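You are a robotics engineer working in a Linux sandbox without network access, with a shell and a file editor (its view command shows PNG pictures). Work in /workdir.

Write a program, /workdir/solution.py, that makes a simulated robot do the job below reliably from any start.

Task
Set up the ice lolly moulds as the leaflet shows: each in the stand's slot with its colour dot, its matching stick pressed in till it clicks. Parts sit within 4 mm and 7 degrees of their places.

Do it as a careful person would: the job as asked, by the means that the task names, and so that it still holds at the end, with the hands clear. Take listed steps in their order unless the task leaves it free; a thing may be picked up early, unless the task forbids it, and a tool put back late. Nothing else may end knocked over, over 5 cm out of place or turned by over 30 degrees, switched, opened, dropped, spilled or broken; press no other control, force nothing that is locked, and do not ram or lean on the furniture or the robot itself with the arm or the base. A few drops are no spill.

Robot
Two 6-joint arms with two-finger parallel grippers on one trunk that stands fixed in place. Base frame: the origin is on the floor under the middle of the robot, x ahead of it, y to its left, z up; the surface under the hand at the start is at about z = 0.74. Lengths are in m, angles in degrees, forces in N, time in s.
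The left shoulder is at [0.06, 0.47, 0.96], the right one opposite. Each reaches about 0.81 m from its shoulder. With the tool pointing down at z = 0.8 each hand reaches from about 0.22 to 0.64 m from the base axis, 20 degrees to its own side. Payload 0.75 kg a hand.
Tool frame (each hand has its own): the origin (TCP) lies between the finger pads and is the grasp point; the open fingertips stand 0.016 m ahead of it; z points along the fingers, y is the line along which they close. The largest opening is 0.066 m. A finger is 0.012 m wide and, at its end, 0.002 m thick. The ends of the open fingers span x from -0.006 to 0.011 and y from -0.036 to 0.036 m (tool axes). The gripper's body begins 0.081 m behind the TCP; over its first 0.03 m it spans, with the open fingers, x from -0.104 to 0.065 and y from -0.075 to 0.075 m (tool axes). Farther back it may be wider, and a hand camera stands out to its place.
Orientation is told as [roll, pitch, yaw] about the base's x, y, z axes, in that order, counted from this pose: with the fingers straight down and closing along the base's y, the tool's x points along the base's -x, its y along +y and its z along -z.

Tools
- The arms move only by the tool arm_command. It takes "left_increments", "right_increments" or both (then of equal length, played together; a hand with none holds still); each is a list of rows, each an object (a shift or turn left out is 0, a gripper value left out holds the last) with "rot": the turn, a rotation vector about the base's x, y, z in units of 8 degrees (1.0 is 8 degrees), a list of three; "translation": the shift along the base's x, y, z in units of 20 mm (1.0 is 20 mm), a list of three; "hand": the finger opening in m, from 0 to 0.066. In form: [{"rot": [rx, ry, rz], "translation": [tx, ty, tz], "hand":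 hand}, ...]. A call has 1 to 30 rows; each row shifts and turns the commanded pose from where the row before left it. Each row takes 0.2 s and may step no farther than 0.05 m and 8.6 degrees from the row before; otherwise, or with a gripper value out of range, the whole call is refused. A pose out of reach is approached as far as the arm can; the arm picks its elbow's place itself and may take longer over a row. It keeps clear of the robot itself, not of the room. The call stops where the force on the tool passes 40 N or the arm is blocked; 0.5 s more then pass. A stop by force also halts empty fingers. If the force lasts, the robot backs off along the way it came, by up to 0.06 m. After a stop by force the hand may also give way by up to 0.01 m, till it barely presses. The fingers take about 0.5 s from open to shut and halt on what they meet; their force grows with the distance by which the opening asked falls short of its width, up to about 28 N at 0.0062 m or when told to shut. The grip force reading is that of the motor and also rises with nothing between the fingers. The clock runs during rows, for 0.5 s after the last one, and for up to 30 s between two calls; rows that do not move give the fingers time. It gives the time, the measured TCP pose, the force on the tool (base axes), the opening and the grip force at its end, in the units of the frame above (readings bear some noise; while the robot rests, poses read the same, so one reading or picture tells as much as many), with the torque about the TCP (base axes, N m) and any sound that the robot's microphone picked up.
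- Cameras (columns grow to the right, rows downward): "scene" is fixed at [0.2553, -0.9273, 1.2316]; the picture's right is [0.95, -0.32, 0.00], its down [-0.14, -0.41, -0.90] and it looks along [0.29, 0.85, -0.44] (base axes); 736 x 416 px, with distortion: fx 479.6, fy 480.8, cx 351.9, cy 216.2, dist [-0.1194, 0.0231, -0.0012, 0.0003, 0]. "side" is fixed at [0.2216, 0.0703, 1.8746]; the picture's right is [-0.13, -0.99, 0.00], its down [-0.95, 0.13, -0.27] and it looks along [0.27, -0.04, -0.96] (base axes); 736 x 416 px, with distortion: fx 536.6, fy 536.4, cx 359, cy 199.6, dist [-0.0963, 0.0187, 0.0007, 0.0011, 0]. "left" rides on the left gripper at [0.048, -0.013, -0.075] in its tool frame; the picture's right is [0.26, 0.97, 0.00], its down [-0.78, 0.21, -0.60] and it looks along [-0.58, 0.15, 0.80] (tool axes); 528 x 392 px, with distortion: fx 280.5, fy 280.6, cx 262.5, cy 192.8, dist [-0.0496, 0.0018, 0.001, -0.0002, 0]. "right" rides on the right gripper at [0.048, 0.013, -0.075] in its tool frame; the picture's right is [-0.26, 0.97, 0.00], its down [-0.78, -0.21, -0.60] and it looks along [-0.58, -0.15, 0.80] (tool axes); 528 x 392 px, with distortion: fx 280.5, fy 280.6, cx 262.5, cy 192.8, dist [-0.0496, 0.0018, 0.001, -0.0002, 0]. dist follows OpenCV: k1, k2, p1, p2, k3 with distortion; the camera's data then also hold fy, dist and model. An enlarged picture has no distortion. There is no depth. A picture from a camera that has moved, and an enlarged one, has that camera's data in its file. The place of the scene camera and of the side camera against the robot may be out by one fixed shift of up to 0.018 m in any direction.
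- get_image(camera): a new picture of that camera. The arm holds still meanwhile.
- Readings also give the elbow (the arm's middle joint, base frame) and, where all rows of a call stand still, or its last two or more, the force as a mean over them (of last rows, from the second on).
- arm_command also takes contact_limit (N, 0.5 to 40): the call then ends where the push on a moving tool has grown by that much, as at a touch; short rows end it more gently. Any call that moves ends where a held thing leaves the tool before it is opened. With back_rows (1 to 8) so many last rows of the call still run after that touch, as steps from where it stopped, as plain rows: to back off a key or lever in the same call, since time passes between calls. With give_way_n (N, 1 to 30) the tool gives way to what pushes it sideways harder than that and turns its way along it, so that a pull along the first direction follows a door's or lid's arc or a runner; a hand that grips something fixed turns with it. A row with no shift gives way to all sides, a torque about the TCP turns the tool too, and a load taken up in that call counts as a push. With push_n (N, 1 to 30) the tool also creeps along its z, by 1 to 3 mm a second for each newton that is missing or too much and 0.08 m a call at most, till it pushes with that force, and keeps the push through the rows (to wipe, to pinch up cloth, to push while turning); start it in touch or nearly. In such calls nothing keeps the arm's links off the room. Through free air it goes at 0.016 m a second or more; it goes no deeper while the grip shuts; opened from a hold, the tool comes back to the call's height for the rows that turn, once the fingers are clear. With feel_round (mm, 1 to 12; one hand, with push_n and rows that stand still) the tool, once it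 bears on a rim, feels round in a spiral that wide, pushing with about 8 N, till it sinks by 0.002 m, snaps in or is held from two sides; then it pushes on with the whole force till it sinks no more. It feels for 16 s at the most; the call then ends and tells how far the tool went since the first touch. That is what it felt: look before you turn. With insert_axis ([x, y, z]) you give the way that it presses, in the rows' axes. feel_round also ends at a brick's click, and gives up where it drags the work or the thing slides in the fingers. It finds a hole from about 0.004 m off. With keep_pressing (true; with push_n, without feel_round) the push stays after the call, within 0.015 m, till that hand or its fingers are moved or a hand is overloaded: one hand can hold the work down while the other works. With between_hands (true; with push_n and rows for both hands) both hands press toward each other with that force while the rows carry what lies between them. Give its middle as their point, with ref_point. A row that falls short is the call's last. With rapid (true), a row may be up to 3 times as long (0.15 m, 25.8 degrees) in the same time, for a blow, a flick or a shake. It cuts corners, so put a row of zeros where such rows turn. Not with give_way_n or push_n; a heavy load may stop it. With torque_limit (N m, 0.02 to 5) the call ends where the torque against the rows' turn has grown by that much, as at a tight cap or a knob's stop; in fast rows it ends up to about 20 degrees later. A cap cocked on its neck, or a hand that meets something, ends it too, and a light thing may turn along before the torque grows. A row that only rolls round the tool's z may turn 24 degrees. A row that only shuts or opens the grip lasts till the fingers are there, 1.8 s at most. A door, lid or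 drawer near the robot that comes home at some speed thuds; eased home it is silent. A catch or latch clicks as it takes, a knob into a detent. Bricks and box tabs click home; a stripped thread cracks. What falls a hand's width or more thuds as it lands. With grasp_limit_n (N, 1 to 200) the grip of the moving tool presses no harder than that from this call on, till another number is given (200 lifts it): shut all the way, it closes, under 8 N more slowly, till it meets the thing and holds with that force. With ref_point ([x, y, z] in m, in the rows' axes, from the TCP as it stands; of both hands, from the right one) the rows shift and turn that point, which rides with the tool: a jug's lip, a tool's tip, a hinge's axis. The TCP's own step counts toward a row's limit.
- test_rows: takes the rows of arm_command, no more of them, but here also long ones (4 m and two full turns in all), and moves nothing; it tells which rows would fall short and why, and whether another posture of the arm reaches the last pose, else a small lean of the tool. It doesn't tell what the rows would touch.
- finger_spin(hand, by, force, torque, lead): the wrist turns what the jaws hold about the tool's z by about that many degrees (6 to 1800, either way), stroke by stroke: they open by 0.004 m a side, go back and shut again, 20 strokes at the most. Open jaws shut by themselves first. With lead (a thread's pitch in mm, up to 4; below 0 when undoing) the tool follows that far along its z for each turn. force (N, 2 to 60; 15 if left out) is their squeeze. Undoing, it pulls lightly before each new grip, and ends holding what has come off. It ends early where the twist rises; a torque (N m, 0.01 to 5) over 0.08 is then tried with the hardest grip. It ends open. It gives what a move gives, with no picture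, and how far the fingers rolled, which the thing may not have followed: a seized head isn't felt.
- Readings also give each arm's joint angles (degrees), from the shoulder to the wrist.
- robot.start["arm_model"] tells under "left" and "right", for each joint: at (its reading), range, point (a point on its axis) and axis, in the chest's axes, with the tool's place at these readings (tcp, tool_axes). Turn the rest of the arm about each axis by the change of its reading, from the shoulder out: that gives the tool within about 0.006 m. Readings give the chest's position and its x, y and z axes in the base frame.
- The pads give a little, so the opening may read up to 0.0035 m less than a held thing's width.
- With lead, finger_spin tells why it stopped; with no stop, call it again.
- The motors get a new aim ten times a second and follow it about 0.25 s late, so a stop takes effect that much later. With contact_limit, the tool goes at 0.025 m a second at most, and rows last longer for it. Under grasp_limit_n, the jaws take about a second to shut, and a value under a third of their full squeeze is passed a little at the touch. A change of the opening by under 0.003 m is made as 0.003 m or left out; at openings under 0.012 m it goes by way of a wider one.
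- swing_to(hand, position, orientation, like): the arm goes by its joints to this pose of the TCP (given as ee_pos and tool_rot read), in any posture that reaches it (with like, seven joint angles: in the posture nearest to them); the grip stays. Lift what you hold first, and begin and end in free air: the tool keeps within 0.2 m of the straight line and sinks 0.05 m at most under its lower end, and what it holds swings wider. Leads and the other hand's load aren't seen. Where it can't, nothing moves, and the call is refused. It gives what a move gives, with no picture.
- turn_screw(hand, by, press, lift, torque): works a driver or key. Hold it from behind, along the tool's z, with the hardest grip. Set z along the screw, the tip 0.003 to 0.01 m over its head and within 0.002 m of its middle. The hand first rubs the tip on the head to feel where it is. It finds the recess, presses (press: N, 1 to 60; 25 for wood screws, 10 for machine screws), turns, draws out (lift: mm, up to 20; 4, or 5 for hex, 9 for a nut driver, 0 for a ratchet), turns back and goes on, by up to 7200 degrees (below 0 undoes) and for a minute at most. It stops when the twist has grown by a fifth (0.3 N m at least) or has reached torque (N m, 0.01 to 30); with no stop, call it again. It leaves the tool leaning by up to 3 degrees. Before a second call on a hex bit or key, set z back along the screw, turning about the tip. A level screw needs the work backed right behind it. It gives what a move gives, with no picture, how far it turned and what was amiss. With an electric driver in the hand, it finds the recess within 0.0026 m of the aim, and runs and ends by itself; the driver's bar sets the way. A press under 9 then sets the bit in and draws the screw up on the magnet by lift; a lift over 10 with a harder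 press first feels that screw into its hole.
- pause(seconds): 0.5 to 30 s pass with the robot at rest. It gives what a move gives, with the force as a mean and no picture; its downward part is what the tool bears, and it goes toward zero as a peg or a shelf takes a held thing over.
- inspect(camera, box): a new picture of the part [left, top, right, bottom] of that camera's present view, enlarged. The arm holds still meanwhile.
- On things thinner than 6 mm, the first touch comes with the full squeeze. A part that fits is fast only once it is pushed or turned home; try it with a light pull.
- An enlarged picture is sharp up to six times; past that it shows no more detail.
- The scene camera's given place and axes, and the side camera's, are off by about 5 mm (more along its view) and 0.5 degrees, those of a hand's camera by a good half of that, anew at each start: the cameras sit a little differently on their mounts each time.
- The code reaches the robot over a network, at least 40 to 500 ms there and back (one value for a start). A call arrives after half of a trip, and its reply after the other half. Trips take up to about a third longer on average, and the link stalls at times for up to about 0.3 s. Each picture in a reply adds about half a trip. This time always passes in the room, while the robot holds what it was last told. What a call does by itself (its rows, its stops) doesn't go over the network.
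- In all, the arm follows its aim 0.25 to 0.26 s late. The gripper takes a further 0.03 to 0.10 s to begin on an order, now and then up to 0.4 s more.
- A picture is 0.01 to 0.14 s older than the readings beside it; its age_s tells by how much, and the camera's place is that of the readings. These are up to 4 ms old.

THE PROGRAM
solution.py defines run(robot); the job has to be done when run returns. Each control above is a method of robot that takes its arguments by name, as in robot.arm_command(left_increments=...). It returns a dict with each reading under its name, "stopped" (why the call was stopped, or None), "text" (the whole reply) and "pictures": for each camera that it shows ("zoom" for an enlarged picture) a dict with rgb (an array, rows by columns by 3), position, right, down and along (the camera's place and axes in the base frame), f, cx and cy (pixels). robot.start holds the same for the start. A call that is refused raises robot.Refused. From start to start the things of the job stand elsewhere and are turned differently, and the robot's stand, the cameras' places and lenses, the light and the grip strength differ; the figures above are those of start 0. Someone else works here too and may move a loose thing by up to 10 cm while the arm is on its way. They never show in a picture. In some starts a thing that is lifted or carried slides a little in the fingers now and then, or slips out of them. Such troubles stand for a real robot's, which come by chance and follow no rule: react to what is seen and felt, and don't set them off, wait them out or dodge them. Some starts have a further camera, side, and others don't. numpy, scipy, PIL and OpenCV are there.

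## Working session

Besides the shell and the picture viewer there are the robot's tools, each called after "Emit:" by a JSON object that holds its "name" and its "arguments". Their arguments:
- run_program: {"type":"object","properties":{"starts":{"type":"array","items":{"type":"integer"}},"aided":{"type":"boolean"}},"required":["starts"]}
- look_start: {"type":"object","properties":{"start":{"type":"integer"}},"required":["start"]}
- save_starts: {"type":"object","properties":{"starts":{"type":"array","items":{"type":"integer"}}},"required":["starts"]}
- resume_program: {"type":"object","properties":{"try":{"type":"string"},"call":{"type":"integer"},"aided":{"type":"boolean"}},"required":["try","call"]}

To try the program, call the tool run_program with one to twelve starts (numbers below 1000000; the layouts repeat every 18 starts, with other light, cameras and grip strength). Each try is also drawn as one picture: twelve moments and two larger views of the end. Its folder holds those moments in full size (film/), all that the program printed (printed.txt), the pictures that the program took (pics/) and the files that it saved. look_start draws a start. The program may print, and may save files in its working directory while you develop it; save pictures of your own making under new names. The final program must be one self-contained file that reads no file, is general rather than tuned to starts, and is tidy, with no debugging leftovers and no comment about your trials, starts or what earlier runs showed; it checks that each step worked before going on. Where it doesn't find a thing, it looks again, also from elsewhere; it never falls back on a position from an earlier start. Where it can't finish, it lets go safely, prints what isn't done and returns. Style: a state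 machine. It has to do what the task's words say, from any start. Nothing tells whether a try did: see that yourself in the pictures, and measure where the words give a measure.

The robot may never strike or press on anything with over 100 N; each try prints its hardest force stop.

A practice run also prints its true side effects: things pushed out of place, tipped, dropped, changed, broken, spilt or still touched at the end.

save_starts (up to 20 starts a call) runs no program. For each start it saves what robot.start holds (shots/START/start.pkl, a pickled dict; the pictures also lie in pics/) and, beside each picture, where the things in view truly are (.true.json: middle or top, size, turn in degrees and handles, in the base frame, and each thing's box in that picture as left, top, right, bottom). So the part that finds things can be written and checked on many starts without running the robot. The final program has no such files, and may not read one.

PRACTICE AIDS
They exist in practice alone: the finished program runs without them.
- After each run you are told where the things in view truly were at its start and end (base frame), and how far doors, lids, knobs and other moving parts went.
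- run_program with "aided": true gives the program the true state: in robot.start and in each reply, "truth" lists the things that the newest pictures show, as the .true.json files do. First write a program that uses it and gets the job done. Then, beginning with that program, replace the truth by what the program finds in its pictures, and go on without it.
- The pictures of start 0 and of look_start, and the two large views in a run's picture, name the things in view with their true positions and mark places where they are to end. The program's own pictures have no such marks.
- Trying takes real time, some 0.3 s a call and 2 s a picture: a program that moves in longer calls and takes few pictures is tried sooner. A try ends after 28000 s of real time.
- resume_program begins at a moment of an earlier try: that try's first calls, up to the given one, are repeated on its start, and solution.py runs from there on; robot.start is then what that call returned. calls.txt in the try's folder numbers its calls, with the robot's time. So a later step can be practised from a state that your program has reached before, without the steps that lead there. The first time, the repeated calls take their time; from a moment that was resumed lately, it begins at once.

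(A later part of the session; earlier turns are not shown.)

```bash
cd /workdir; cat parts/40_vision.py
```

```text
# ---------------------------------------------------------------- pictures and model fitting

def ramp(value, edge, width):
    return np.clip((value - edge) / width + 0.5, 0, 1)


def sample(image, points):
    return cv2.remap(image, points.astype(np.float32), None, cv2.INTER_LINEAR, borderMode=cv2.BORDER_REPLICATE)


def grown(mask, pixels):
    disc = cv2.getStructuringElement(cv2.MORPH_ELLIPSE, (2 * pixels + 1, 2 * pixels + 1))
    return cv2.dilate(mask.astype(np.uint8), disc) > 0


def draw(canvas, outlines, offset=(0, 0)):
    for points in outlines:
        hull = cv2.convexHull(np.clip(points - offset, -2e4, 2e4).astype(np.float32))
        cv2.fillConvexPoly(canvas, np.round(hull * 16).astype(np.int32), 1, shift=4)
    return canvas


def camera_pose(picture):
    u, _, vt = np.linalg.svd(np.array([picture["right"], picture["down"], picture["along"]]).T)
    return pose(u @ vt, picture["position"])


class Shot:
    """An undistorted picture with the pose of its camera and a mask of what may hide things."""

    def __init__(self, picture, gains=(1, 1, 1)):
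        self.focal = np.array([picture["f"], picture.get("fy", picture["f"])])
        self.middle = np.array([picture["cx"], picture["cy"]])
        self.size = np.array(picture["rgb"].shape[1::-1])
        K = np.array([[self.focal[0], 0, self.middle[0]], [0, self.focal[1], self.middle[1]], [0, 0, 1]])
        distortion = np.array(picture.get("dist", np.zeros(5)), float)
        maps = cv2.initUndistortRectifyMap(K, distortion, None, K, tuple(map(int, self.size)), cv2.CV_32FC1)
        raw = cv2.remap(np.ascontiguousarray(picture["rgb"]), *maps, cv2.INTER_CUBIC, borderMode=cv2.BORDER_REPLICATE)
        self.glare = raw[..., 0] > 248
        self.rgb = raw.astype(np.float32) / 255 * np.float32(gains)
        self.hue, self.saturation, self.value = cv2.split(cv2.cvtColor(self.rgb, cv2.COLOR_RGB2HSV))
        self.T = camera_pose(picture)
        wood = (np.abs(self.hue - 32) < 12) & (np.abs(self.saturation - 0.43) < 0.2) & (self.value > 0.25)
        self.wood_saturation = np.median(self.saturation[wood]) if wood.sum() > 3000 else 0.45
        self.blind = (self.value < 0.3) & (self.saturation * self.value < 0.085)
        self.tints = {}

    def local(self, points):
        return (np.asarray(points) - self.T[:3, 3]) @ self.T[:3, :3]

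    def project(self, points):
        local = self.local(points)
        return local[..., :2] / np.maximum(local[..., 2:], 0.004) * self.focal + self.middle

    def shows(self, points, border=3):
        pixels = self.project(points)
        inside = (pixels > border) & (pixels < self.size - 1 - border)
        return inside.all(-1) & (self.local(points)[..., 2] > 0.02)

    def on_level(self, pixels, height):
        """Where the rays through the pixels meet the level plane at that height."""
        flat = (np.asarray(pixels) - self.middle) / self.focal
        rays = np.concatenate([flat, np.ones_like(flat[..., :1])], -1) @ self.T[:3, :3].T
        return self.T[:3, 3] + rays * (height - self.T[2, 3]) / np.minimum(rays[..., 2:], -0.02)

    def silhouette(self, solids, T=np.eye(4)):
        canvas = np.zeros(self.size[::-1], np.uint8)
        ahead = [apply(T, solid) for solid in solids if self.local(apply(T, solid))[:, 2].min() > 0]
        return draw(canvas, [self.project(points) for points in ahead]) > 0

    def tint(self, colour):
        """How much each pixel looks like the plastic of that colour, from 0 to 1."""
        if colour not in self.tints:
            below, above = {"red": (25, 12), "orange": (10, 14), "yellow": (12, 20), "blue": (17, 28)}.get(
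                colour, (30, 35))
            warm = self.wood_saturation + 0.22
            least = {"red": 0.4, "orange": warm, "yellow": warm - 0.04, "blue": 0.42}.get(colour, 0.3)
            off = wrapped(self.hue - HUES[colour])
            self.tints[colour] = (ramp(off, -below, 5) * ramp(-off, -above, 5) * ramp(self.saturation, least, 0.16)
                                  * ramp(self.saturation * self.value, 0.06, 0.04)).astype(np.float32)
        return self.tints[colour]


def outline(shot, solids, T, spacing=2.5):
    """Points on the silhouette of convex solids at pose T (own frame) and their outward normals in the picture."""
    hulls = []
    for solid in solids:
        pixels = shot.project(apply(T, solid))
        order = cv2.convexHull(pixels.astype(np.float32), returnPoints=False)[:, 0]
        sides = np.roll(pixels[order], -1, 0) - pixels[order]
        hulls.append((solid[order], pixels[order], sides, unit(sides[:, ::-1] * [1, -1])))
    found = []
    for k, (corners, pixels, sides, normals) in enumerate(hulls):
        marks = np.r_[0, np.cumsum(np.linalg.norm(sides, axis=1))]
        count = int(np.clip(marks[-1] / spacing, 8, 250))
        place = np.interp(marks[-1] * np.arange(count) / count, marks, np.arange(len(marks))) % len(sides)
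        side, share = place.astype(int), (place % 1)[:, None]
        points = corners[side] * (1 - share) + np.roll(corners, -1, 0)[side] * share
        seen, free = shot.project(apply(T, points)), np.ones(len(side), bool)
        for _, other, _, outward in hulls[:k] + hulls[k + 1:]:
            free &= (seen @ outward.T - (other * outward).sum(1)).max(1) > 1.5
        found.append((points[free], normals[side][free]))
    return np.vstack([points for points, _ in found]), np.vstack([normals for _, normals in found])


def find_edges(shot, image, T, points, normals, reach, least, blind=None):
    """Look along each normal for the place where image drops. Rows: point, pixel, normal, hidden beyond."""
    inside = shot.shows(apply(T, points), 2)
    points, normals = points[inside], normals[inside]
    if not len(points):
        return np.zeros((0, 8))
    pixels, steps = shot.project(apply(T, points)), np.arange(-reach - 2.5, reach + 2.6, 0.5)
    total = np.cumsum(sample(image, pixels[:, None] + steps[:, None] * normals[:, None]), 1)
    drop, offsets = (2 * total[:, 4:-4] - total[:, :-8] - total[:, 8:]) / 4, steps[4:-4] + 0.25
    best = np.argmax(np.minimum(drop, 3 * least) * np.exp(-0.5 * (offsets / reach) ** 2) + 0.5 * drop, 1)
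    strong = (drop[np.arange(len(best)), best] > least) & (np.abs(offsets[best]) < reach)
    pixels = pixels + offsets[best, None] * normals
    fine = np.arange(-2, 2.1, 0.25)
    colours = sample(shot.rgb, pixels[:, None] + fine[:, None] * normals[:, None])
    slope = np.square(colours[:, 4:] - colours[:, :-4]).sum(-1) ** 2 + 1e-12
    pixels = pixels + (slope @ fine[2:-2] / slope.sum(1))[:, None] * normals
    strong &= ((pixels > 3) & (pixels < shot.size - 4)).all(1)
    cover = (shot.blind if blind is None else blind).astype(np.float32)
    hidden = sample(cover, pixels[:, None] + np.array([[1.5], [3.5]]) * normals[:, None]).max(1) > 0.5
    return np.c_[points, pixels, normals, hidden][strong]


@dataclass
class Fit:
    T: np.ndarray
    information: np.ndarray
    support: int
    score: float = 0.0
    area: int = 0


def fit_pose(shot, measure, start, prior, reaches, expected=None):
    """Robust fit of a pose to the edges that measure(T, reach) finds, drawn toward the expected pose by prior."""
    T, information, support = start, np.zeros((6, 6)), 0
    expected = start if expected is None else expected
    for reach in reaches:
        edges = measure(T, reach)
        points, pixels, normals, hidden = edges[:, :3], edges[:, 3:5], edges[:, 5:7], edges[:, 7] > 0
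        scale = max(0.6, reach / 4)
        for _ in range(3):
            world = apply(T, points)
            local = shot.local(world)
            depth = np.maximum(local[:, 2:], 0.004)
            error = ((shot.project(world) - pixels) * normals).sum(1)
            across = normals * shot.focal / depth
            pull = np.c_[across, -(across * local[:, :2]).sum(1, keepdims=True) / depth] @ shot.T[:3, :3].T
            J = np.c_[pull * MM, np.cross(world - T[:3, 3], pull) * DEG]
            weight = ~(hidden & (error > 0)) / (1 + (error / scale) ** 2) / (2.5 * scale) ** 2
            information = J.T @ (J * weight[:, None])
            step = np.linalg.solve(information + prior, -J.T @ (weight * error) - prior @ difference(T, expected))
            T, support = nudged(T, step), int(((np.abs(error) < 1.5 * scale) & ~hidden).sum())
    return Fit(T, information, support)


def finger_fit(shot, opening):
    """Pose of the tool from its fingers' edges; the shot's camera pose is to be given in the tool frame."""
    darkness, nothing = -np.log(np.maximum(shot.value, 0.25)), np.zeros_like(shot.blind)

    def measure(T, reach):
        points, normals = outline(shot, fingers(opening, FINGER_SECTIONS[:2]), T)
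        ends = points[:, 2] > -0.012
        return find_edges(shot, darkness, T, points[ends], normals[ends], reach, 0.2, nothing)

    starts = [pose(p=np.array(shift) * MM) for shift in itertools.product((-3, 3), (-2, 2), (0,))]
    return max((fit_pose(shot, measure, start, belief([3] * 3, [0.25] * 3), (12, 8, 5, 3, 3), np.eye(4))
                for start in starts), key=lambda fit: fit.support)


def level_edges(shot, image, T, points, outward, reach, least, blind=None):
    """find_edges for points on level edges, whose outward directions are given in the thing's frame."""
    pixels = shot.project(apply(T, points))
    along = shot.project(apply(T, points + np.cross(UP, outward) * 1e-4)) - pixels
    normals = unit(along[:, ::-1] * [1, -1])
    normals *= np.sign(((shot.project(apply(T, points + outward * 1e-4)) - pixels) * normals).sum(1))[:, None]
    edges = find_edges(shot, image, T, points, normals, reach, least, blind)
    return edges[edges[:, 7] == 0]


def rectangle_rim(half_x, half_y, z):
    """Points round a level rectangle and their outward directions."""
    points, outward = [], []
    for way in np.array([[1.0, 0, 0], [-1, 0, 0], [0, 1, 0], [0, -1, 0]]):
        half = np.array([half_x, half_y, 0])
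        along = np.cross(UP, way) * half
        share = np.linspace(-0.94, 0.94, int(np.linalg.norm(along) / 0.003))
        points.append(way * half + share[:, None] * along + z * UP)
        outward.append(np.tile(way, (len(share), 1)))
    return np.vstack(points), np.vstack(outward)


def circle(radius, count=16):
    return about(2, np.arange(count) * 360 / count)[:, :, 0] * radius


def facing(shot, T, points, outward):
    """Cosine between each outward direction and the way to the camera."""
    return (unit(apply(inverse(T), shot.T[None, :3, 3]) - points) * outward).sum(1)


def dots_in(shot):
    """Small coloured spots on white: (colour, pixel)."""
    found = []
    for colour in HUES:
        count, labels, stats, centres = cv2.connectedComponentsWithStats((shot.tint(colour) > 0.5).astype(np.uint8))
        for k in range(1, count):
            width, height, area = stats[k, 2:]
            if 12 < area < 2500 and area > 0.5 * width * height:
                around = centres[k] + circle(1)[None, :, :2] * (np.array([width, height]) / 2 + 2.5)
                if np.median(sample(shot.saturation, around)) < 0.22 and np.median(sample(shot.value, around)) > 0.3:
                    found.append((colour, centres[k]))
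    return found


def dot_row(shot):
    """The stand's row of dots, if at least four show: their colours, their pixels and their places."""
    dots = dots_in(shot)
    places = np.array([shot.on_level(pixel, TABLE + STAND_SIZE[2]) for _, pixel in dots]).reshape(-1, 3)
    best = []
    for first, second in itertools.permutations(range(len(dots)), 2):
        pitch = places[second] - places[first]
        if pitch[1] < 0 and abs(np.linalg.norm(pitch) - 0.052) < 0.009:
            row = [first, second]
            while len(row) < 6:
                miss = np.linalg.norm(places - (2 * places[row[-1]] - places[row[-2]]), axis=1)
                if miss.min() > 0.007 or dots[miss.argmin()][0] in [dots[k][0] for k in row]:
                    break
                row.append(miss.argmin())
            best = max(best, row, key=len)
    return [(dots[k][0], places[k]) for k in best] if len(best) >= 4 else []


def stand_fit(shot, order, start, prior, wide=False):
    """Pose of the stand's top from its dots, slots and edges."""
    white = cv2.GaussianBlur(np.log(shot.rgb.min(2) + 0.08), (0, 0), 0.6)
    plastic = grown(np.maximum.reduce([shot.tint(colour) for colour in HUES]) > 0.5, 1) | shot.blind
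    slot = ring(14.95, 22.9, 0)
    into_slot = unit(np.cross(UP, np.roll(slot, -1, 0) - np.roll(slot, 1, 0)))
    slots = np.vstack([slot + [x, 0, 0] for x in SLOT_PLACES])
    into_slots = np.tile(into_slot, (6, 1))
    rim, outward = rectangle_rim(*STAND_SIZE[:2] / 2, 0)
    dots = np.c_[SLOT_PLACES, np.full(6, DOT_OFFSET), np.zeros(6)]

    def measure(T, reach):
        near, far = facing(shot, T, slots, into_slots) < -0.03, facing(shot, T, rim, outward) < -0.03
        edges = [level_edges(shot, white, T, slots[near], into_slots[near], reach, 0.05, plastic),
                 level_edges(shot, white, T, rim[far], outward[far], reach, 0.05, plastic)]
        for colour, dot in zip(order, dots):
            edges.append(level_edges(shot, shot.tint(colour), T, dot + circle(0.0062), circle(1), reach, 0.35))
        return np.vstack(edges)

    starts = [start]
    if wide:
        seen = dots_in(shot)
        pairs = [(dot, pixel) for colour, dot in zip(order, dots) for name, pixel in seen if name == colour
                 and np.linalg.norm(shot.on_level(pixel, start[2, 3]) - apply(start, dot[None])[0]) < 0.045]
        if len(pairs) >= 2:
            points, pixels = map(np.array, zip(*pairs))
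            drawn = np.linalg.cholesky(prior).T
            step = least_squares(lambda x: np.r_[(shot.project(apply(nudged(start, x), points)) - pixels).ravel(),
                                                 drawn @ x], np.zeros(6), loss="soft_l1").x
            hinge = nudged(start, step) @ pose(p=(0, DOT_OFFSET, 0))
            starts += [hinge @ pose(about(0, tip)) @ pose(p=(0, -DOT_OFFSET, 0)) for tip in (-3, 0, 3)]
    return max((fit_pose(shot, measure, T, prior, (6, 4, 3, 2.5), start) for T in starts), key=lambda fit: fit.support)


def evidence(shot, colour, blind):
    """Per pixel: 1 for the colour, 0 where it may be hidden, -1 where it is plainly absent."""
    tint = shot.tint(colour)
    return tint - (1 - tint) * np.where(blind, 0.05, 1).astype(np.float32)


def hiding(shot, colour):
    """Pixels behind which a part of that colour may go on unseen."""
    others = np.maximum.reduce([shot.tint(name) for name in HUES if name != colour]) > 0.5
    return shot.blind | others


def part_fit(shot, kind, colour, start, prior, reaches=(14, 10, 7, 5, 3, 3), blind=None, expected=None):
    """Fit a part's outline. The score tells how well the colour fills the outline and ends at it (at most 1)."""
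    tint = shot.tint(colour)
    blind = hiding(shot, colour) if blind is None else blind
    blind = blind & (tint < 0.5)

    def measure(T, reach):
        return find_edges(shot, tint, T, *outline(shot, SOLIDS[kind], T), reach, 0.35, blind)

    fit = fit_pose(shot, measure, start, prior, reaches, expected)
    mask = shot.silhouette(SOLIDS[kind], fit.T)
    seen, rim = mask & ~blind, grown(mask, 5) & ~grown(mask, 1)
    fit.area = int(seen.sum())
    fit.score = (tint[seen].sum() - tint[rim].sum()) / max(fit.area, 30)
    return fit
```

```bash
cd /workdir; cat parts/50_arm.py parts/60_world.py
```

```text
# ---------------------------------------------------------------- calibrated arms

class Stopped(Exception):
    """A move ended early: on a touch, or because the held part left the fingers."""


class Arm:
    """One arm. Poses given and returned are true ones; joint angles are those that the motors read."""

    ERROR_SPREAD = np.array([1.5, 1, 1, 2.5, 2, 3, 4, 4, 3, 0.4, 0.4, 0.7, 0.7, 0.7, 0.3, 0.3, 0.3])

    def __init__(self, robot, hand):
        self.robot, self.hand = robot, hand
        self.given_mount = inverse(read_pose(robot.start, hand)) @ camera_pose(robot.start["pictures"][hand])
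        self.mount, self.mount_shifts = self.given_mount, []
        self.errors = np.zeros(len(self.ERROR_SPREAD))
        self.gains = np.ones(3)
        self.command = self.held = self.in_hand = None
        self.take(robot.start)

    def take(self, reply):
        self.reply = reply
        self.q = joints_near(self.hand, read_pose(reply, self.hand), read_joints(reply, self.hand))
        if np.isnan(self.q).any():
            self.q = read_joints(reply, self.hand)
        self.opening = reply[self.hand + "_opening"]

    def footing(self, errors):
        base = pose(p=shoulder(self.hand))
        return nudged(base, np.r_[errors[6:11], 0]) @ inverse(base)

    def pose_at(self, q, errors=None):
        errors = self.errors if errors is None else errors
        return self.footing(errors) @ tool_pose(self.hand, q + errors[:6])

    def joints(self, T):
        return joints_for(self.hand, inverse(self.footing(self.errors)) @ T) - self.errors[:6]

    def camera_at(self, q, errors=None):
        errors = self.errors if errors is None else errors
        return self.pose_at(q, errors) @ nudged(np.eye(4), errors[11:]) @ self.mount

    @property
    def T(self):
        return self.pose_at(self.q)

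    def look(self, picture=None):
        """A picture from the hand's camera; with empty, wide open fingers it also refines the camera's mount."""
        picture = picture or self.robot.get_image(camera=self.hand)["pictures"][self.hand]
        shot = Shot(picture, self.gains)
        q = joints_near(self.hand, shot.T @ inverse(self.given_mount), self.q)
        self.q = self.q if np.isnan(q).any() else q
        if len(self.mount_shifts) < 5 and self.opening > WIDE_OPEN - 0.001:
            shot.T = self.given_mount
            fit = finger_fit(shot, WIDE_OPEN)
            if fit.support > 80:
                self.mount_shifts.append(difference(fit.T, np.eye(4)))
                self.mount = inverse(nudged(np.eye(4), np.median(self.mount_shifts, 0))) @ self.given_mount
        shot.T, shot.arm, shot.q = self.camera_at(self.q), self, self.q
        shot.blind |= grown(shot.silhouette(fingers(self.opening, FINGER_SECTIONS[:2]), self.T), 2) & (
            shot.saturation < 0.4) & (shot.value < 0.55)
        return shot

    def fix_command(self):
        """Make the commanded pose a known one, without moving."""
        q = self.q + friction_band(self.hand, self.q)[0]
        T = tool_pose(self.hand, q)
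        angles = Rotation.from_matrix(T[:3, :3] @ POINTING_DOWN).as_euler("xyz", degrees=True)
        self.take(self.robot.swing_to(hand=self.hand, position=T[:3, 3].tolist(), orientation=angles.tolist(),
                                      like=np.insert(q, 2, 0).tolist()))
        self.command = T

    def rows_to(self, q):
        """Rows that take the commanded pose to these commanded joint angles."""
        target = tool_pose(self.hand, q)
        step, self.command = difference(target, self.command), target
        count = int(max(np.linalg.norm(step[:3]) / 48, np.linalg.norm(step[3:]) / 8.4)) + 1
        return [{"translation": (step[:3] / count / 20).tolist(), "rot": (step[3:] / count / 8).tolist()}] * count

    def play(self, rows, **options):
        for first in range(0, len(rows), 30):
            self.take(self.robot.arm_command(**{self.hand + "_increments": rows[first:first + 30]}, **options))
            if self.reply["stopped"]:
                self.command = None
                raise Stopped(self.reply["stopped"])

    def follow(self, legs, opening=None, **options):
        """Go through stacks of joint angles, each joint commanded ahead by what its friction holds it back."""
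        if self.command is None:
            self.fix_command()
        rows, last = [], self.q
        for leg in legs:
            way = np.clip(np.diff(np.vstack([last, leg]), axis=0) * len(leg) / 0.12, -1, 1)
            middle, half = friction_band(self.hand, leg)
            rows += [row for q in leg + middle + half * way for row in self.rows_to(q)] + [{}]
            last = leg[-1]
        if opening is not None:
            rows[0] = dict(rows[0], hand=float(opening))
        self.play(rows + [{}], **options)

    def line(self, A, B, step=10):
        """Joint angles along the straight way between two poses, step mm apart."""
        distance, angle = apart(A, B)
        count = int(max(distance / step, angle / 5)) + 1
        return self.joints(np.array([between(A, B, (k + 1) / count) for k in range(count)]))

    def glide(self, *poses, step=10, **options):
        legs = [self.line(A, B, step) for A, B in zip((self.T,) + poses, poses)]
        if any(np.isnan(leg).any() for leg in legs):
            raise Stopped("out of reach")
        self.follow(legs, **options)

    def settle(self, T, within=1.2):
        for _ in range(2):
            if apart(self.T, T)[0] > within:
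                self.glide(T)

    def grip(self, opening, force=200):
        self.play([{"hand": float(opening)}, {}], grasp_limit_n=force)


class Calibration:
    """Finds the arms' errors and the stand's place together, from all the views of the stand."""

    SLACK = np.diag([0.5] * 3 + [0.2] * 3) ** 2

    def __init__(self, arms, stand):
        self.arms, self.stands, self.views = list(arms), [stand], []

    def add(self, shot, fit):
        information = fit.information @ np.linalg.inv(np.eye(6) + self.SLACK @ fit.information)
        values, vectors = np.linalg.eigh((information + information.T) / 2)
        self.views.append((shot.arm, shot.q, inverse(shot.T) @ fit.T, (vectors * np.sqrt(np.abs(values))).T,
                           len(self.stands) - 1))

    def solve(self):
        size = len(Arm.ERROR_SPREAD)
        groups = [(k, [np.array(column) for column in zip(*[view[1:] for view in self.views if view[0] is arm])])
                  for k, arm in enumerate(self.arms) if any(view[0] is arm for view in self.views)]

        def stands(x):
            places = x[2 * size:].reshape(-1, 3)
            return pose(about(2, places[:, 2]), np.c_[places[:, :2] * MM, np.full(len(places), TABLE + STAND_SIZE[2])])

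        def misfit(x):
            terms = [x[:2 * size] / np.tile(Arm.ERROR_SPREAD, 2)]
            for k, (q, seen, weights, which) in groups:
                found, wanted = self.arms[k].camera_at(q, x[k * size:(k + 1) * size]) @ seen, stands(x)[which]
                turn = Rotation.from_matrix(found[:, :3, :3] @ wanted[:, :3, :3].transpose(0, 2, 1)).as_rotvec()
                error = np.c_[(found[:, :3, 3] - wanted[:, :3, 3]) / MM, turn / DEG]
                error = (weights @ error[..., None])[..., 0]
                terms.append((error / (1 + np.square(error).sum(1, keepdims=True) / 12) ** 0.25).ravel())
            return np.concatenate(terms)

        start = [arm.errors for arm in self.arms] + [np.r_[T[:2, 3] / MM, heading(T[:, 0])] for T in self.stands]
        x = least_squares(misfit, np.concatenate(start), max_nfev=25).x
        for k, arm in enumerate(self.arms):
            arm.errors = x[k * size:(k + 1) * size]
        self.stands = list(stands(x))


# ---------------------------------------------------------------- what stands where, and what touches what

def hand_balls(hand, opening):
    """The gripper as balls (x, y, z, radius) in the tool frame, padded more the farther they lie from the tips."""
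    sections, balls = np.array(FINGER_SECTIONS)[::-1], []
    for z in (14.5, 8, 0, -9, -19, -29, -40, -50, -61):
        x_from, x_to, inner, outer = (np.interp(z, sections[:, 0], column) for column in sections.T[1:])
        radius, y = (outer - inner) / 2, opening / MM / 2 + (inner + outer) / 2
        balls += [(x, side * y, z, radius) for side in (1, -1)
                  for x in np.linspace(x_from + 0.8 * radius, x_to - 0.8 * radius, 3)]
    balls += [(x, y, -85, 14) for x in (-9, 9) for y in np.linspace(-64, 64, 7)]
    camera = -13 * SIDE[hand]
    balls += [(56, camera, -79, 17), (38, camera, -92, 14), (22, 0, -100, 16), (-5, 0, -110, 32), (-42, 0, -112, 28),
              (-86, -11, -115, 22), (-86, 11, -115, 22), (-72, 0, -125, 26), (0, 0, -150, 34), (0, 0, -200, 36)]
    balls = np.array(balls) * MM
    balls[:, 3] += 0.03 * np.linalg.norm(balls[:, :3] - PINCH, axis=1)
    return balls


def part_balls(kind):
    if kind == "mould":
        balls = [(0, y, z, 13.5 + z / 19) for y in (-8, 8) for z in (-27, -9, 9, 27)]
    else:
        balls = [(0, y, z, 4.5) for y in (-6.5, 6.5) for z in (16, 25, 34, 42)]
        balls += [(0, y, z, 2.5) for y in (-3, 3) for z in (-12, -20, -28, -36, -44)]
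        balls += [(*point[:2] / MM, 6, 2.5) for point in ring(15.5, 23.5, 0, 16)] + [(0, y, 2, 5) for y in (-13, 13)]
    return np.array(balls) * MM


def placed(T, balls):
    centres = apply(T, balls[:, :3])
    return np.concatenate([centres, np.broadcast_to(balls[:, 3:], centres.shape[:-1] + (1,))], -1)


def box(T, centre, half):
    """A box in the frame T, sizes in mm."""
    return T @ pose(p=np.array(centre) * MM), np.array(half) * MM


def part_boxes(kind, T):
    if kind == "mould":
        return [box(T, (0, 0, 18), (15, 23, 19.5)), box(T, (0, 0, -19), (13, 21, 18.5))]
    return [box(T, (0, 0, 27), (4.5, 11, 20)), box(T, (0, 0, 6.5), (17.5, 25.5, 1.5)),
            box(T, (0, 0, 1.5), (12, 20, 3.5)), box(T, (0, 0, -24), (2, 5.3, 23))]


def clearance(balls, boxes, floor=TABLE, enough=0.03):
    """Least gap between each set of balls and the boxes or the floor, looked at up to enough."""
    flat = balls.reshape(-1, 4)
    gaps = np.minimum(flat[:, 2] - flat[:, 3] - floor, enough)
    low, high = (flat[:, :3] - flat[:, 3:] - enough).T.copy(), (flat[:, :3] + flat[:, 3:] + enough).T.copy()
    for T, half in boxes:
        spread = np.abs(T[:3, :3]) @ half
        near = np.flatnonzero(low[2] < T[2, 3] + spread[2])
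        for axis in (1, 0):
            near = near[(low[axis, near] < T[axis, 3] + spread[axis]) & (high[axis, near] > T[axis, 3] - spread[axis])]
        out = np.abs((flat[near, :3] - T[:3, 3]) @ T[:3, :3]) - half
        distance = np.linalg.norm(np.maximum(out, 0), axis=1) + np.minimum(out.max(1), 0)
        gaps[near] = np.minimum(gaps[near], distance - flat[near, 3])
    return gaps.reshape(balls.shape[:-1]).min(-1)


def gap_between(A, B):
    """Least gap between two sets of balls (or stacks of them)."""
    distance = np.linalg.norm(A[..., :, None, :3] - B[..., None, :, :3], axis=-1)
    return (distance - A[..., :, None, 3] - B[..., None, :, 3]).min((-1, -2))


def link_balls(arm, q):
    elbow, wrist = links(arm.hand, q + arm.errors[:6])[:2]
    share = np.linspace(0.1, 1, 6)[:, None]
    centres = wrist[..., None, :] * (1 - share) + elbow[..., None, :] * share
    return np.concatenate([centres, np.full(centres.shape[:-1] + (1,), 0.04)], -1)


def arm_balls(arm, q, opening=None):
    """Gripper, forearm and whatever the gripper holds, at joint angles q."""
    balls = hand_balls(arm.hand, arm.opening if opening is None else opening)
    if arm.held:
        balls = np.vstack([balls, placed(arm.in_hand, part_balls(arm.held.kind))])
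    return np.concatenate([placed(arm.pose_at(q), balls), link_balls(arm, q)], -2)


def lowest(kind, T):
    return apply(T, np.vstack(SOLIDS[kind]))[..., 2].min(-1)


def resting(kind, R, place, floor=TABLE):
    """The pose of a part that is turned by R and rests on the floor."""
    T = pose(R, np.asarray(place) * [1, 1, 0])
    return shifted(T, (floor - lowest(kind, T))[..., None] * UP)


@dataclass(eq=False)
class Part:
    kind: str
    colour: str
    T: np.ndarray = None
    seated: bool = False
    setbacks: int = 0

    def __str__(self):
        return f"{self.colour} {self.kind}"


@dataclass
class World:
    parts: dict = field(default_factory=lambda: {(kind, colour): Part(kind, colour) for kind in SOLIDS for colour in HUES})
    order: list = field(default_factory=list)
    stand: np.ndarray = None
    drainer: np.ndarray = None
    leaflet: np.ndarray = None
    heaps: list = field(default_factory=list)

    def goal(self, part):
        height = {"mould": -0.0025, "stick": 0.030}[part.kind]
        return self.stand @ pose(p=(SLOT_PLACES[self.order.index(part.colour)], 0, height))

    def drainer_boxes(self):
        if self.drainer is None:
            return []
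        return [box(self.drainer, (0, 0, -2), (80, 100, 2)), box(self.drainer, (0, 98, -31), (80, 2, 31)),
                box(self.drainer, (0, -98, -31), (80, 2, 31)), box(self.drainer, (0, 0, -62), (108, 108, 4))]

    def fixtures(self):
        boxes = [box(self.stand, (0, 0, -22), STAND_SIZE / 2 / MM)] + self.drainer_boxes() + self.heaps
        boxes += [box(pose(p=shoulder(hand)), (0, 0, -100), (90, 90, 160)) for hand in HANDS]
        if self.leaflet is not None:
            boxes.append(box(self.leaflet @ pose(about(1, 27)), (40, 0, 150), (44, 215, 155)))
        return boxes

    def boxes(self, *without):
        return self.fixtures() + [piece for part in self.parts.values() if part.T is not None and part not in without
                                  for piece in part_boxes(part.kind, part.T)]
```

```bash
cd /workdir; cat parts/65_finding.py parts/70_planner.py
```

```text
# ---------------------------------------------------------------- finding things

CELL = 0.002
GRID = np.stack(np.meshgrid(np.arange(0.16, 0.90, CELL), np.arange(-0.72, 0.76, CELL), indexing="ij"), -1)
DRAINER_TOP = TABLE + 0.062
DRAINER_HOLES = np.array([(x, y) for x in (-0.0475, 0.0475) for y in (-0.072, 0, 0.072)])


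def overhead(shot, image, height):
    """The image as seen on the level grid at that height, and where it can be trusted."""
    points = np.dstack([GRID, np.full(GRID.shape[:2], height)])
    pixels, steep = shot.project(points), unit(shot.T[:3, 3] - points)[..., 2] > 0.55
    return sample(image.astype(np.float32), pixels), shot.shows(points) & steep & (
        sample(grown(shot.blind, 2).astype(np.float32), pixels) < 0.5)


def pooled(layers):
    """Mean of (values, trusted) layers; 0 where none is trusted."""
    return sum(values * trusted for values, trusted in layers) / np.maximum(sum(trusted for _, trusted in layers), 1)


def best_placing(score, points, weights, yaws, allowed):
    """The level pose at which the weighted points collect the most from the score grid: (sum, place, yaw)."""
    score, best = score.astype(np.float32), (-np.inf, None, None)
    size = int(np.linalg.norm(points, axis=1).max() / CELL) + 2
    for yaw in yaws:
        kernel = np.zeros((2 * size + 1,) * 2, np.float32)
        cells = np.round(points @ about(2, yaw)[:2, :2].T / CELL).astype(int) + size
        np.add.at(kernel, tuple(cells.T), weights)
        sums = np.where(allowed, cv2.filter2D(score, -1, kernel, borderType=cv2.BORDER_CONSTANT), -np.inf)
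        cell = np.unravel_index(sums.argmax(), sums.shape)
        best = max(best, (sums[cell], GRID[cell], yaw), key=lambda found: found[0])
    return best


def find_drainer(shots):
    """Pose of the drainer's top from its six holes."""
    radius = np.linalg.norm(np.mgrid[-7:8, -7:8], axis=0) * CELL
    hole, around = [(mask / mask.sum()).astype(np.float32) for mask in (radius < 0.0058, np.abs(radius - 0.011) < 0.0022)]
    layers = []
    for shot in shots:
        light, trusted = overhead(shot, np.log(shot.rgb.mean(2) + 0.03), DRAINER_TOP)
        grey = overhead(shot, shot.saturation < shot.wood_saturation - 0.17, DRAINER_TOP)[0] * trusted
        level = cv2.filter2D(light, -1, around)
        rough = np.sqrt(np.maximum(cv2.filter2D(light ** 2, -1, around) - level ** 2, 0))
        contrast = level - cv2.filter2D(light, -1, hole)
        plain = cv2.filter2D(grey, -1, around)
        layers.append((np.clip(contrast - 3 * rough, 0, 1) ** 0.5 * (plain > 0.85), plain > 0.85))
    score, everywhere = pooled(layers), np.ones(GRID.shape[:2], bool)
    _, _, yaw = best_placing(cv2.dilate(score, np.ones((2, 2))), DRAINER_HOLES, 1, range(-90, 90, 3), everywhere)
    total, place, yaw = best_placing(score, DRAINER_HOLES, 1, np.arange(yaw - 3, yaw + 3.1, 0.5), everywhere)
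    return pose(about(2, yaw), (*place, DRAINER_TOP)) if total > 1.2 else None


def find_leaflet(shots, stand):
    """Pose of the middle of the leaflet's foot: the long edge behind the stand where wood gives way to paper."""
    paper = pooled([overhead(shot, 1 - 2 * ramp(shot.saturation, shot.wood_saturation - 0.14, 0.1), TABLE)
                    for shot in shots])
    points = np.stack(np.meshgrid(np.arange(-0.012, 0.013, 0.004), np.arange(-0.24, 0.241, 0.004)), -1).reshape(-1, 2)
    points = points[np.abs(points[:, 0]) > 0.001]
    weights = np.where((points[:, 0] > 0) & (np.abs(points[:, 1]) < 0.21), 1, -1) / len(points)
    behind = (GRID[..., 0] > stand[0, 3] + 0.09) & (np.abs(GRID[..., 1] - stand[1, 3]) < 0.25)
    total, place, yaw = best_placing(paper, points, weights, np.arange(-15, 16, 1.5), behind)
    return pose(about(2, yaw), (*place, TABLE)) if total > 0.4 else None


def find_heaps(shots):
    """Boxes round big coloured things such as folded clothes."""
    def vivid(shot):
        return (shot.saturation > shot.wood_saturation + 0.17) | (
            (np.abs(wrapped(shot.hue - 30)) > 30) & (shot.saturation > 0.35))

    mask = pooled([overhead(shot, vivid(shot), TABLE + 0.04) for shot in shots]) > 0.5
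    mask = ~grown(~grown(mask, 2), 20)
    heaps = []
    for contour in cv2.findContours(grown(mask, 18).astype(np.uint8), cv2.RETR_EXTERNAL, cv2.CHAIN_APPROX_NONE)[0]:
        centre, size, yaw = cv2.minAreaRect((GRID[contour[:, 0, 1], contour[:, 0, 0]] / MM).astype(np.float32))
        heaps.append(box(pose(about(2, yaw), (*np.array(centre) * MM, TABLE)), (0, 0, 21), (*np.array(size) / 2 + 4, 21)))
    return heaps


def box_corners(T, half):
    return apply(T, np.array(list(itertools.product((-1, 1), repeat=3))) * half)


def cover_for(shot, world, colour):
    """Where a part of that colour could lie hidden: behind fingers, other parts, the stand or the drainer."""
    tops = world.drainer_boxes()[:3] + [box(world.stand, (0, 0, -2), (164, 42, 2))]
    return hiding(shot, colour) | shot.silhouette([box_corners(*top) for top in tops])


def rest_prior(kind, T):
    """How far a part at rest may be from this pose."""
    level = about(2, heading(T[:, 2]))
    if kind == "mould":
        return belief((25, 25, 5), (1.5, 1.5, 25))
    return belief((25, 25, 6), (6, 8, 25), level)


RESTING_TURNS = [(kind, name, about(2, yaw) @ R) for kind in RESTS for name, R in RESTS[kind].items()
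                 for yaw in range(0, 180 if name == "upright" else 360, 15)]


def blobs_of(shot, world, colour):
    """Middles of the patches of that colour that could be a loose part."""
    mask = grown(shot.tint(colour) > 0.5, 1)
    if world.leaflet is not None:
        mask &= ~shot.silhouette([box_corners(*box(world.leaflet @ pose(about(1, 27)), (0, 0, 150), (0, 210, 140)))])
    count, _, stats, centres = cv2.connectedComponentsWithStats(mask.astype(np.uint8))
    for k in range(1, count):
        place = shot.on_level(centres[k], TABLE + 0.025)
        area = stats[k, 4] * (shot.local(place)[2] / shot.focal[0] / MM) ** 2
        if 350 < area < 40000 and stats[k, 4] > 60 and 0.15 < place[0] < 0.88 and abs(place[1]) < 0.75:
            yield centres[k]


def guesses_at(shot, pixel, proof, kinds, count=4):
    """The resting poses whose outlines best fit the colour round that pixel: (kind, pose)."""
    per_metre = shot.focal[0] / shot.local(shot.on_level(pixel, TABLE + 0.03))[2]
    zoom, half, slack = min(1.0, 450 / per_metre), 40, 16
    warp = np.array([[zoom, 0, half + slack - zoom * pixel[0]], [0, zoom, half + slack - zoom * pixel[1]]])
    window = cv2.warpAffine(proof, warp, (2 * (half + slack) + 1,) * 2, flags=cv2.INTER_AREA, borderValue=-0.05)
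    found = []
    for kind, name, R in RESTING_TURNS:
        if kind in kinds:
            height = TABLE + 0.003 - lowest(kind, pose(R)) if (kind, name) != ("stick", "upright") else DRAINER_TOP + 0.002
            T = pose(R, shot.on_level(pixel, height))
            shape = draw(np.zeros((2 * half + 1,) * 2, np.uint8),
                         [(shot.project(apply(T, solid)) - pixel) * zoom + half for solid in SOLIDS[kind]])
            _, total, _, at = cv2.minMaxLoc(cv2.matchTemplate(window, shape.astype(np.float32), cv2.TM_CCORR))
            found.append((total, kind, pose(R, shot.on_level(pixel + (np.array(at) - slack) / zoom, height))))
    chosen = []
    for total, kind, T in sorted(found, key=lambda guess: -guess[0]):
        if len(chosen) < count and total > 0 and all(kind != k or mismatch(T, U)[1] > 35 for k, U in chosen):
            chosen.append((kind, T))
    return chosen


def like(T, reference):
    """T, or T after a half turn about its own axis, whichever is nearer to the reference."""
    return min(T @ HALF_TURN, key=lambda option: apart(option, reference)[1])


def mismatch(T, reference):
    return apart(like(T, reference), reference)


def weigh(shots, covers, kind, colour, T):
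    """Fit a resting part in every shot that shows it. Gives the pooled pose and how well the colour is explained."""
    slack, prior = np.diag([2.0] * 3 + [1.0] * 3) ** 2, rest_prior(kind, T)
    information, pull, gain, best = prior, np.zeros(6), 0.0, 0.0
    for shot, cover in zip(shots, covers):
        if shot.shows(T[:3, 3], 0):
            fit = part_fit(shot, kind, colour, T, belief([5] * 3, [6] * 3) + prior, (6, 4, 3), cover)
            pixel_area = (shot.local(T[:3, 3])[2] / shot.focal[0] / MM) ** 2
            gain += (2 * fit.score - 1) * fit.area * pixel_area
            if fit.score > 0.6:
                weight = fit.information @ np.linalg.inv(np.eye(6) + slack @ fit.information)
                information, pull = information + weight, pull + weight @ difference(fit.T, T)
                best = max(best, fit.score * min(fit.area * pixel_area / 900, 1))
    return nudged(T, np.linalg.solve(information, pull)), gain, best


def find_parts(shots, world, colour, kinds=tuple(SOLIDS)):
    """Best pose of each kind of part of that colour in these shots: {kind: (pose, quality)}."""
    covers = [cover_for(shot, world, colour) for shot in shots]
    guesses = []
    for shot, cover in zip(shots, covers):
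        proof = evidence(shot, colour, cover)
        for pixel in blobs_of(shot, world, colour):
            for kind, T in guesses_at(shot, pixel, proof, tuple(SOLIDS)):
                fit = part_fit(shot, kind, colour, T, rest_prior(kind, T), (8, 6, 4, 3), cover)
                if fit.score > 0.6 and all(kind != k or np.greater(mismatch(fit.T, U), (10, 20)).any() for k, U in guesses):
                    guesses.append((kind, fit.T))
    weighed = sorted(((kind, *weigh(shots, covers, kind, colour, T)) for kind, T in guesses), key=lambda g: -g[2])
    found = {}
    for kind, T, gain, quality in weighed:
        if quality > 0.65 and gain > 0 and kind not in found and all(apart(T, U)[0] > 25 for U, _ in found.values()):
            found[kind] = T, quality
    return {kind: found[kind] for kind in kinds if kind in found}


def stand_in(shot):
    """The order of the dots and the pose of the stand, if the shot shows the whole row."""
    row = dot_row(shot)
    if len(row) < 6:
        return None
    places = np.array([place for _, place in row])
    R = about(2, heading(places[-1] - places[0]))
    return [colour for colour, _ in row], pose(R, places.mean(0) - R[:, 1] * DOT_OFFSET)


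# ---------------------------------------------------------------- grasps and plans

STANDOFF = 0.05
MOVE_COST = 8.0


@dataclass(eq=False)
class Grasp:
    """Where the tool is in the part's frame, and what it pinches."""
    T: np.ndarray
    feature: str
    width: float
    cost: float

    @property
    def opening(self):
        return min(self.width + 0.015, WIDE_OPEN)


def grasps_of(kind):
    """All the pinches that keep the gripper clear of the part, but for a half turn about the part's axis."""
    features = {"mould": (("top", 23, 46, 30.5, 0), ("middle", 0, 44, 28, 0.5)),
                "stick": (("handle", 27, 22, 9, 0), ("blade", -28, 10.5, 4, 0), ("flange", 6.5, 51.6, 35.6, 2))}[kind]
    grasps = []
    for feature, height, long, short, cost in features:
        for (azimuth, width), lean, roll in itertools.product(((0, long), (90, short)), range(0, 171, 10), (0, 180)):
            R = aim(azimuth, lean, roll)
            grasp = Grasp(pose(R, height * MM * UP - R @ PINCH), feature, width * MM, cost)
            balls = placed(grasp.T, hand_balls("left", grasp.width + 0.008))
            if clearance(balls, part_boxes(kind, np.eye(4)), -1) > 0.0025 and (lean, roll) != (0, 180):
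                grasps.append(grasp)
    return grasps


def backed(T, distance=STANDOFF):
    return shifted(T, -distance * T[..., :3, 2])


def lean_of(T):
    return np.arccos(np.clip(-T[..., 2, 2], -1, 1)) / DEG


def strain(q):
    """Cost of a posture: it grows near the ends of the joints' travel and is infinite beyond them."""
    low, high = np.array([-100, -60, 20, -155, 10, -171]), np.array([130, 66, 150, 155, 121, 171])
    room = np.minimum(q - low, high - q) / [20, 8, 18, 40, 16, 18]
    cost = 3 * np.square(np.maximum(1 - room, 0)).sum(-1) + 0.4 * np.square(q[..., 5] / 180)
    return np.where((room > 0).all(-1), cost, np.inf)


def crowding(gap):
    return np.where(gap > 0.001, 6 * np.square(np.maximum(1 - gap / 0.010, 0)), np.inf)


def hold_costs(arm, tools, openings, boxes, floor):
    """Cost of having the open fingers at each tool pose and of coming and going there."""
    shape, tools = tools.shape[:-2], tools.reshape(-1, 4, 4)
    openings = np.broadcast_to(openings, shape).ravel()
    costs = np.where(lean_of(tools) < 76, np.square(lean_of(tools) / 60), np.inf)
    for way in (tools, backed(tools), shifted(tools, 0.04 * UP)):
        able = np.isfinite(costs)
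        costs[able] += strain(arm.joints(way[able])) / 2
    for opening in np.unique(openings):
        balls, gaps = hand_balls(arm.hand, opening), np.full(len(costs), np.inf)
        for distance in (0, 0.02, STANDOFF):
            able = np.isfinite(costs) & (openings == opening) & (gaps > 0.001)
            there = placed(backed(tools[able], distance), balls)
            gaps[able] = np.minimum(gaps[able], clearance(there, boxes, floor - 0.004, 0.01))
        costs[openings == opening] += crowding(gaps[openings == opening])
    return costs.reshape(shape)


class Planner:
    """Chooses grasps, and the stops on the table or in the air that lead from them to a part's place."""

    def __init__(self, world, arms):
        self.world, self.arms = world, arms
        self.grasps = {kind: grasps_of(kind) for kind in SOLIDS}
        turns = about(2, np.arange(0, 360, 30))[:, None, None] @ about(1, np.arange(15, 180, 25))[:, None] @ about(
            2, np.arange(0, 180, 30))
        places = np.array(list(itertools.product((0.31, 0.37), (-0.08, 0, 0.08), (0.86, 0.92))))
        self.meetings = pose(turns.reshape(-1, 1, 3, 3), places).reshape(-1, 4, 4)
        self.passes = {}

    def costs_at(self, arm, poses, grasps, boxes, floor=TABLE, play=0.015):
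        """Costs [pose, half turn, grasp] of holding a part at these poses."""
        tools = poses[:, None, None] @ HALF_TURN[:, None] @ np.array([grasp.T for grasp in grasps])
        openings = [min(grasp.width + play, WIDE_OPEN) for grasp in grasps]
        return hold_costs(arm, tools, openings, boxes, floor) + [grasp.cost / 2 for grasp in grasps]

    def seat_costs(self, arm, part, grasps):
        """Costs [half turn, grasp] of putting the part in its place."""
        costs = self.costs_at(arm, self.world.goal(part)[None], grasps, self.world.boxes(part), play=0.006)[0]
        if part.kind == "stick":
            leans = np.array([lean_of(grasp.T) for grasp in grasps])
            fit = np.array([grasp.feature == "handle" for grasp in grasps]) & (leans < 56)
            costs += np.where(fit, np.square(leans / 25), np.inf)
        return costs

    def air_costs(self, arm, grasps, taking):
        """Costs [meeting, half turn, grasp] of holding a stick at the meeting poses."""
        tools = self.meetings[:, None, None] @ HALF_TURN[:, None] @ np.array([grasp.T for grasp in grasps])
        costs = np.where(lean_of(tools) < 100, 10 * (tools[..., 2, 3] - 0.83), np.inf)
        for way in (tools, backed(tools)):
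            able = np.isfinite(costs)
            costs[able] += strain(arm.joints(way[able])) / 2
        able = np.isfinite(costs)
        body = placed(tools[able], hand_balls(arm.hand, WIDE_OPEN)[54::2])
        costs[able] += np.where(clearance(body, []) > 0.025, 0, np.inf)
        return costs

    def hand_gaps(self, giver, grasp, takes):
        """Costs [half turn, take] of how near the two grippers come when a stick changes hands."""
        giving = placed(grasp.T, hand_balls(giver.hand, grasp.opening))
        taking = np.array([placed(take.T, hand_balls(OTHER[giver.hand], take.opening)) for take in takes])
        return np.array([crowding(gap_between(placed(turn, giving), taking) / 2.5) for turn in HALF_TURN])

    @property
    def takes(self):
        return [grasp for grasp in self.grasps["stick"] if grasp.feature == "handle" and lean_of(grasp.T) < 56]

    def pass_costs(self, giver, grasp):
        """Costs [meeting, giver's half turn, taker's half turn, take] of handing a stick to the other arm."""
        if giver.hand not in self.passes:
            self.passes[giver.hand] = self.air_costs(self.arms[OTHER[giver.hand]], self.takes, True), {}
        giving = self.air_costs(giver, [grasp], False)[:, :, None]
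        near = self.hand_gaps(giver, grasp, self.takes)[[[0, 1], [1, 0]]]
        return giving + self.passes[giver.hand][0][:, None] + near

    def finish_costs(self, arm, part):
        """For each grasp, the cost of finishing the part without setting it down."""
        grasps = self.grasps[part.kind]
        costs = self.seat_costs(arm, part, grasps).min(0)
        onward = self.seat_costs(self.arms[OTHER[arm.hand]], part, self.takes).min(0) if part.kind == "stick" else []
        if np.isfinite(onward).any():
            for k, grasp in enumerate(grasps):
                if grasp.feature == "blade":
                    if grasp not in self.passes.get(arm.hand, (0, {}))[1]:
                        best = self.pass_costs(arm, grasp).min((0, 1, 2))
                        self.passes[arm.hand][1][grasp] = best
                    costs[k] = (self.passes[arm.hand][1][grasp] + onward).min()
        return costs

    def stops(self, part, sideways):
        """Poses at which the part could be set down on the free table in front."""
        places = np.array([(x, y, 0) for x in (0.28, 0.325, 0.37) for y in sideways])
        turns = [about(2, np.arange(0, 360, 30)) @ RESTS[part.kind]["flat"]]
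        if part.kind == "mould":
            turns.append(about(2, np.arange(0, 180, 15)))
        poses = resting(part.kind, np.vstack(turns)[:, None], places).reshape(-1, 4, 4)
        gaps = clearance(placed(poses, part_balls(part.kind)), self.world.boxes(part), 0)
        return poses[gaps > 0.015]

    def outlook(self, part):
        """Costs still to come: per hand and grasp while the part is held, and per stop on the table."""
        stops, grasps = self.stops(part, np.linspace(-0.14, 0.14, 5)), self.grasps[part.kind]
        finish = {hand: self.finish_costs(arm, part) for hand, arm in self.arms.items()}
        there = {hand: self.costs_at(arm, stops, grasps, self.world.boxes(part)).min(1)
                 for hand, arm in self.arms.items()}
        holding = finish
        for _ in range(3):
            lying = MOVE_COST + np.minimum(*[(there[hand] + holding[hand]).min(1) for hand in HANDS])
            holding = {hand: np.minimum(finish[hand], (there[hand] + lying[:, None]).min(0, initial=np.inf))
                       for hand in HANDS}
        return holding, stops, lying

    def picks(self, part, holding, boxes):
        """The ways to pick the part up, best first: (cost, arm, grasp, half turn)."""
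        floor = max(lowest(part.kind, part.T), TABLE + 0.008 * (part.kind == "mould"))
        grasps, found = self.grasps[part.kind], []
        for hand, arm in self.arms.items():
            costs = self.costs_at(arm, part.T[None], grasps, boxes, floor)[0] + holding[hand]
            found += [(costs[turn, k], arm, grasps[k], turn) for turn, k in np.argwhere(np.isfinite(costs))]
        return sorted(found, key=lambda pick: pick[0])
```

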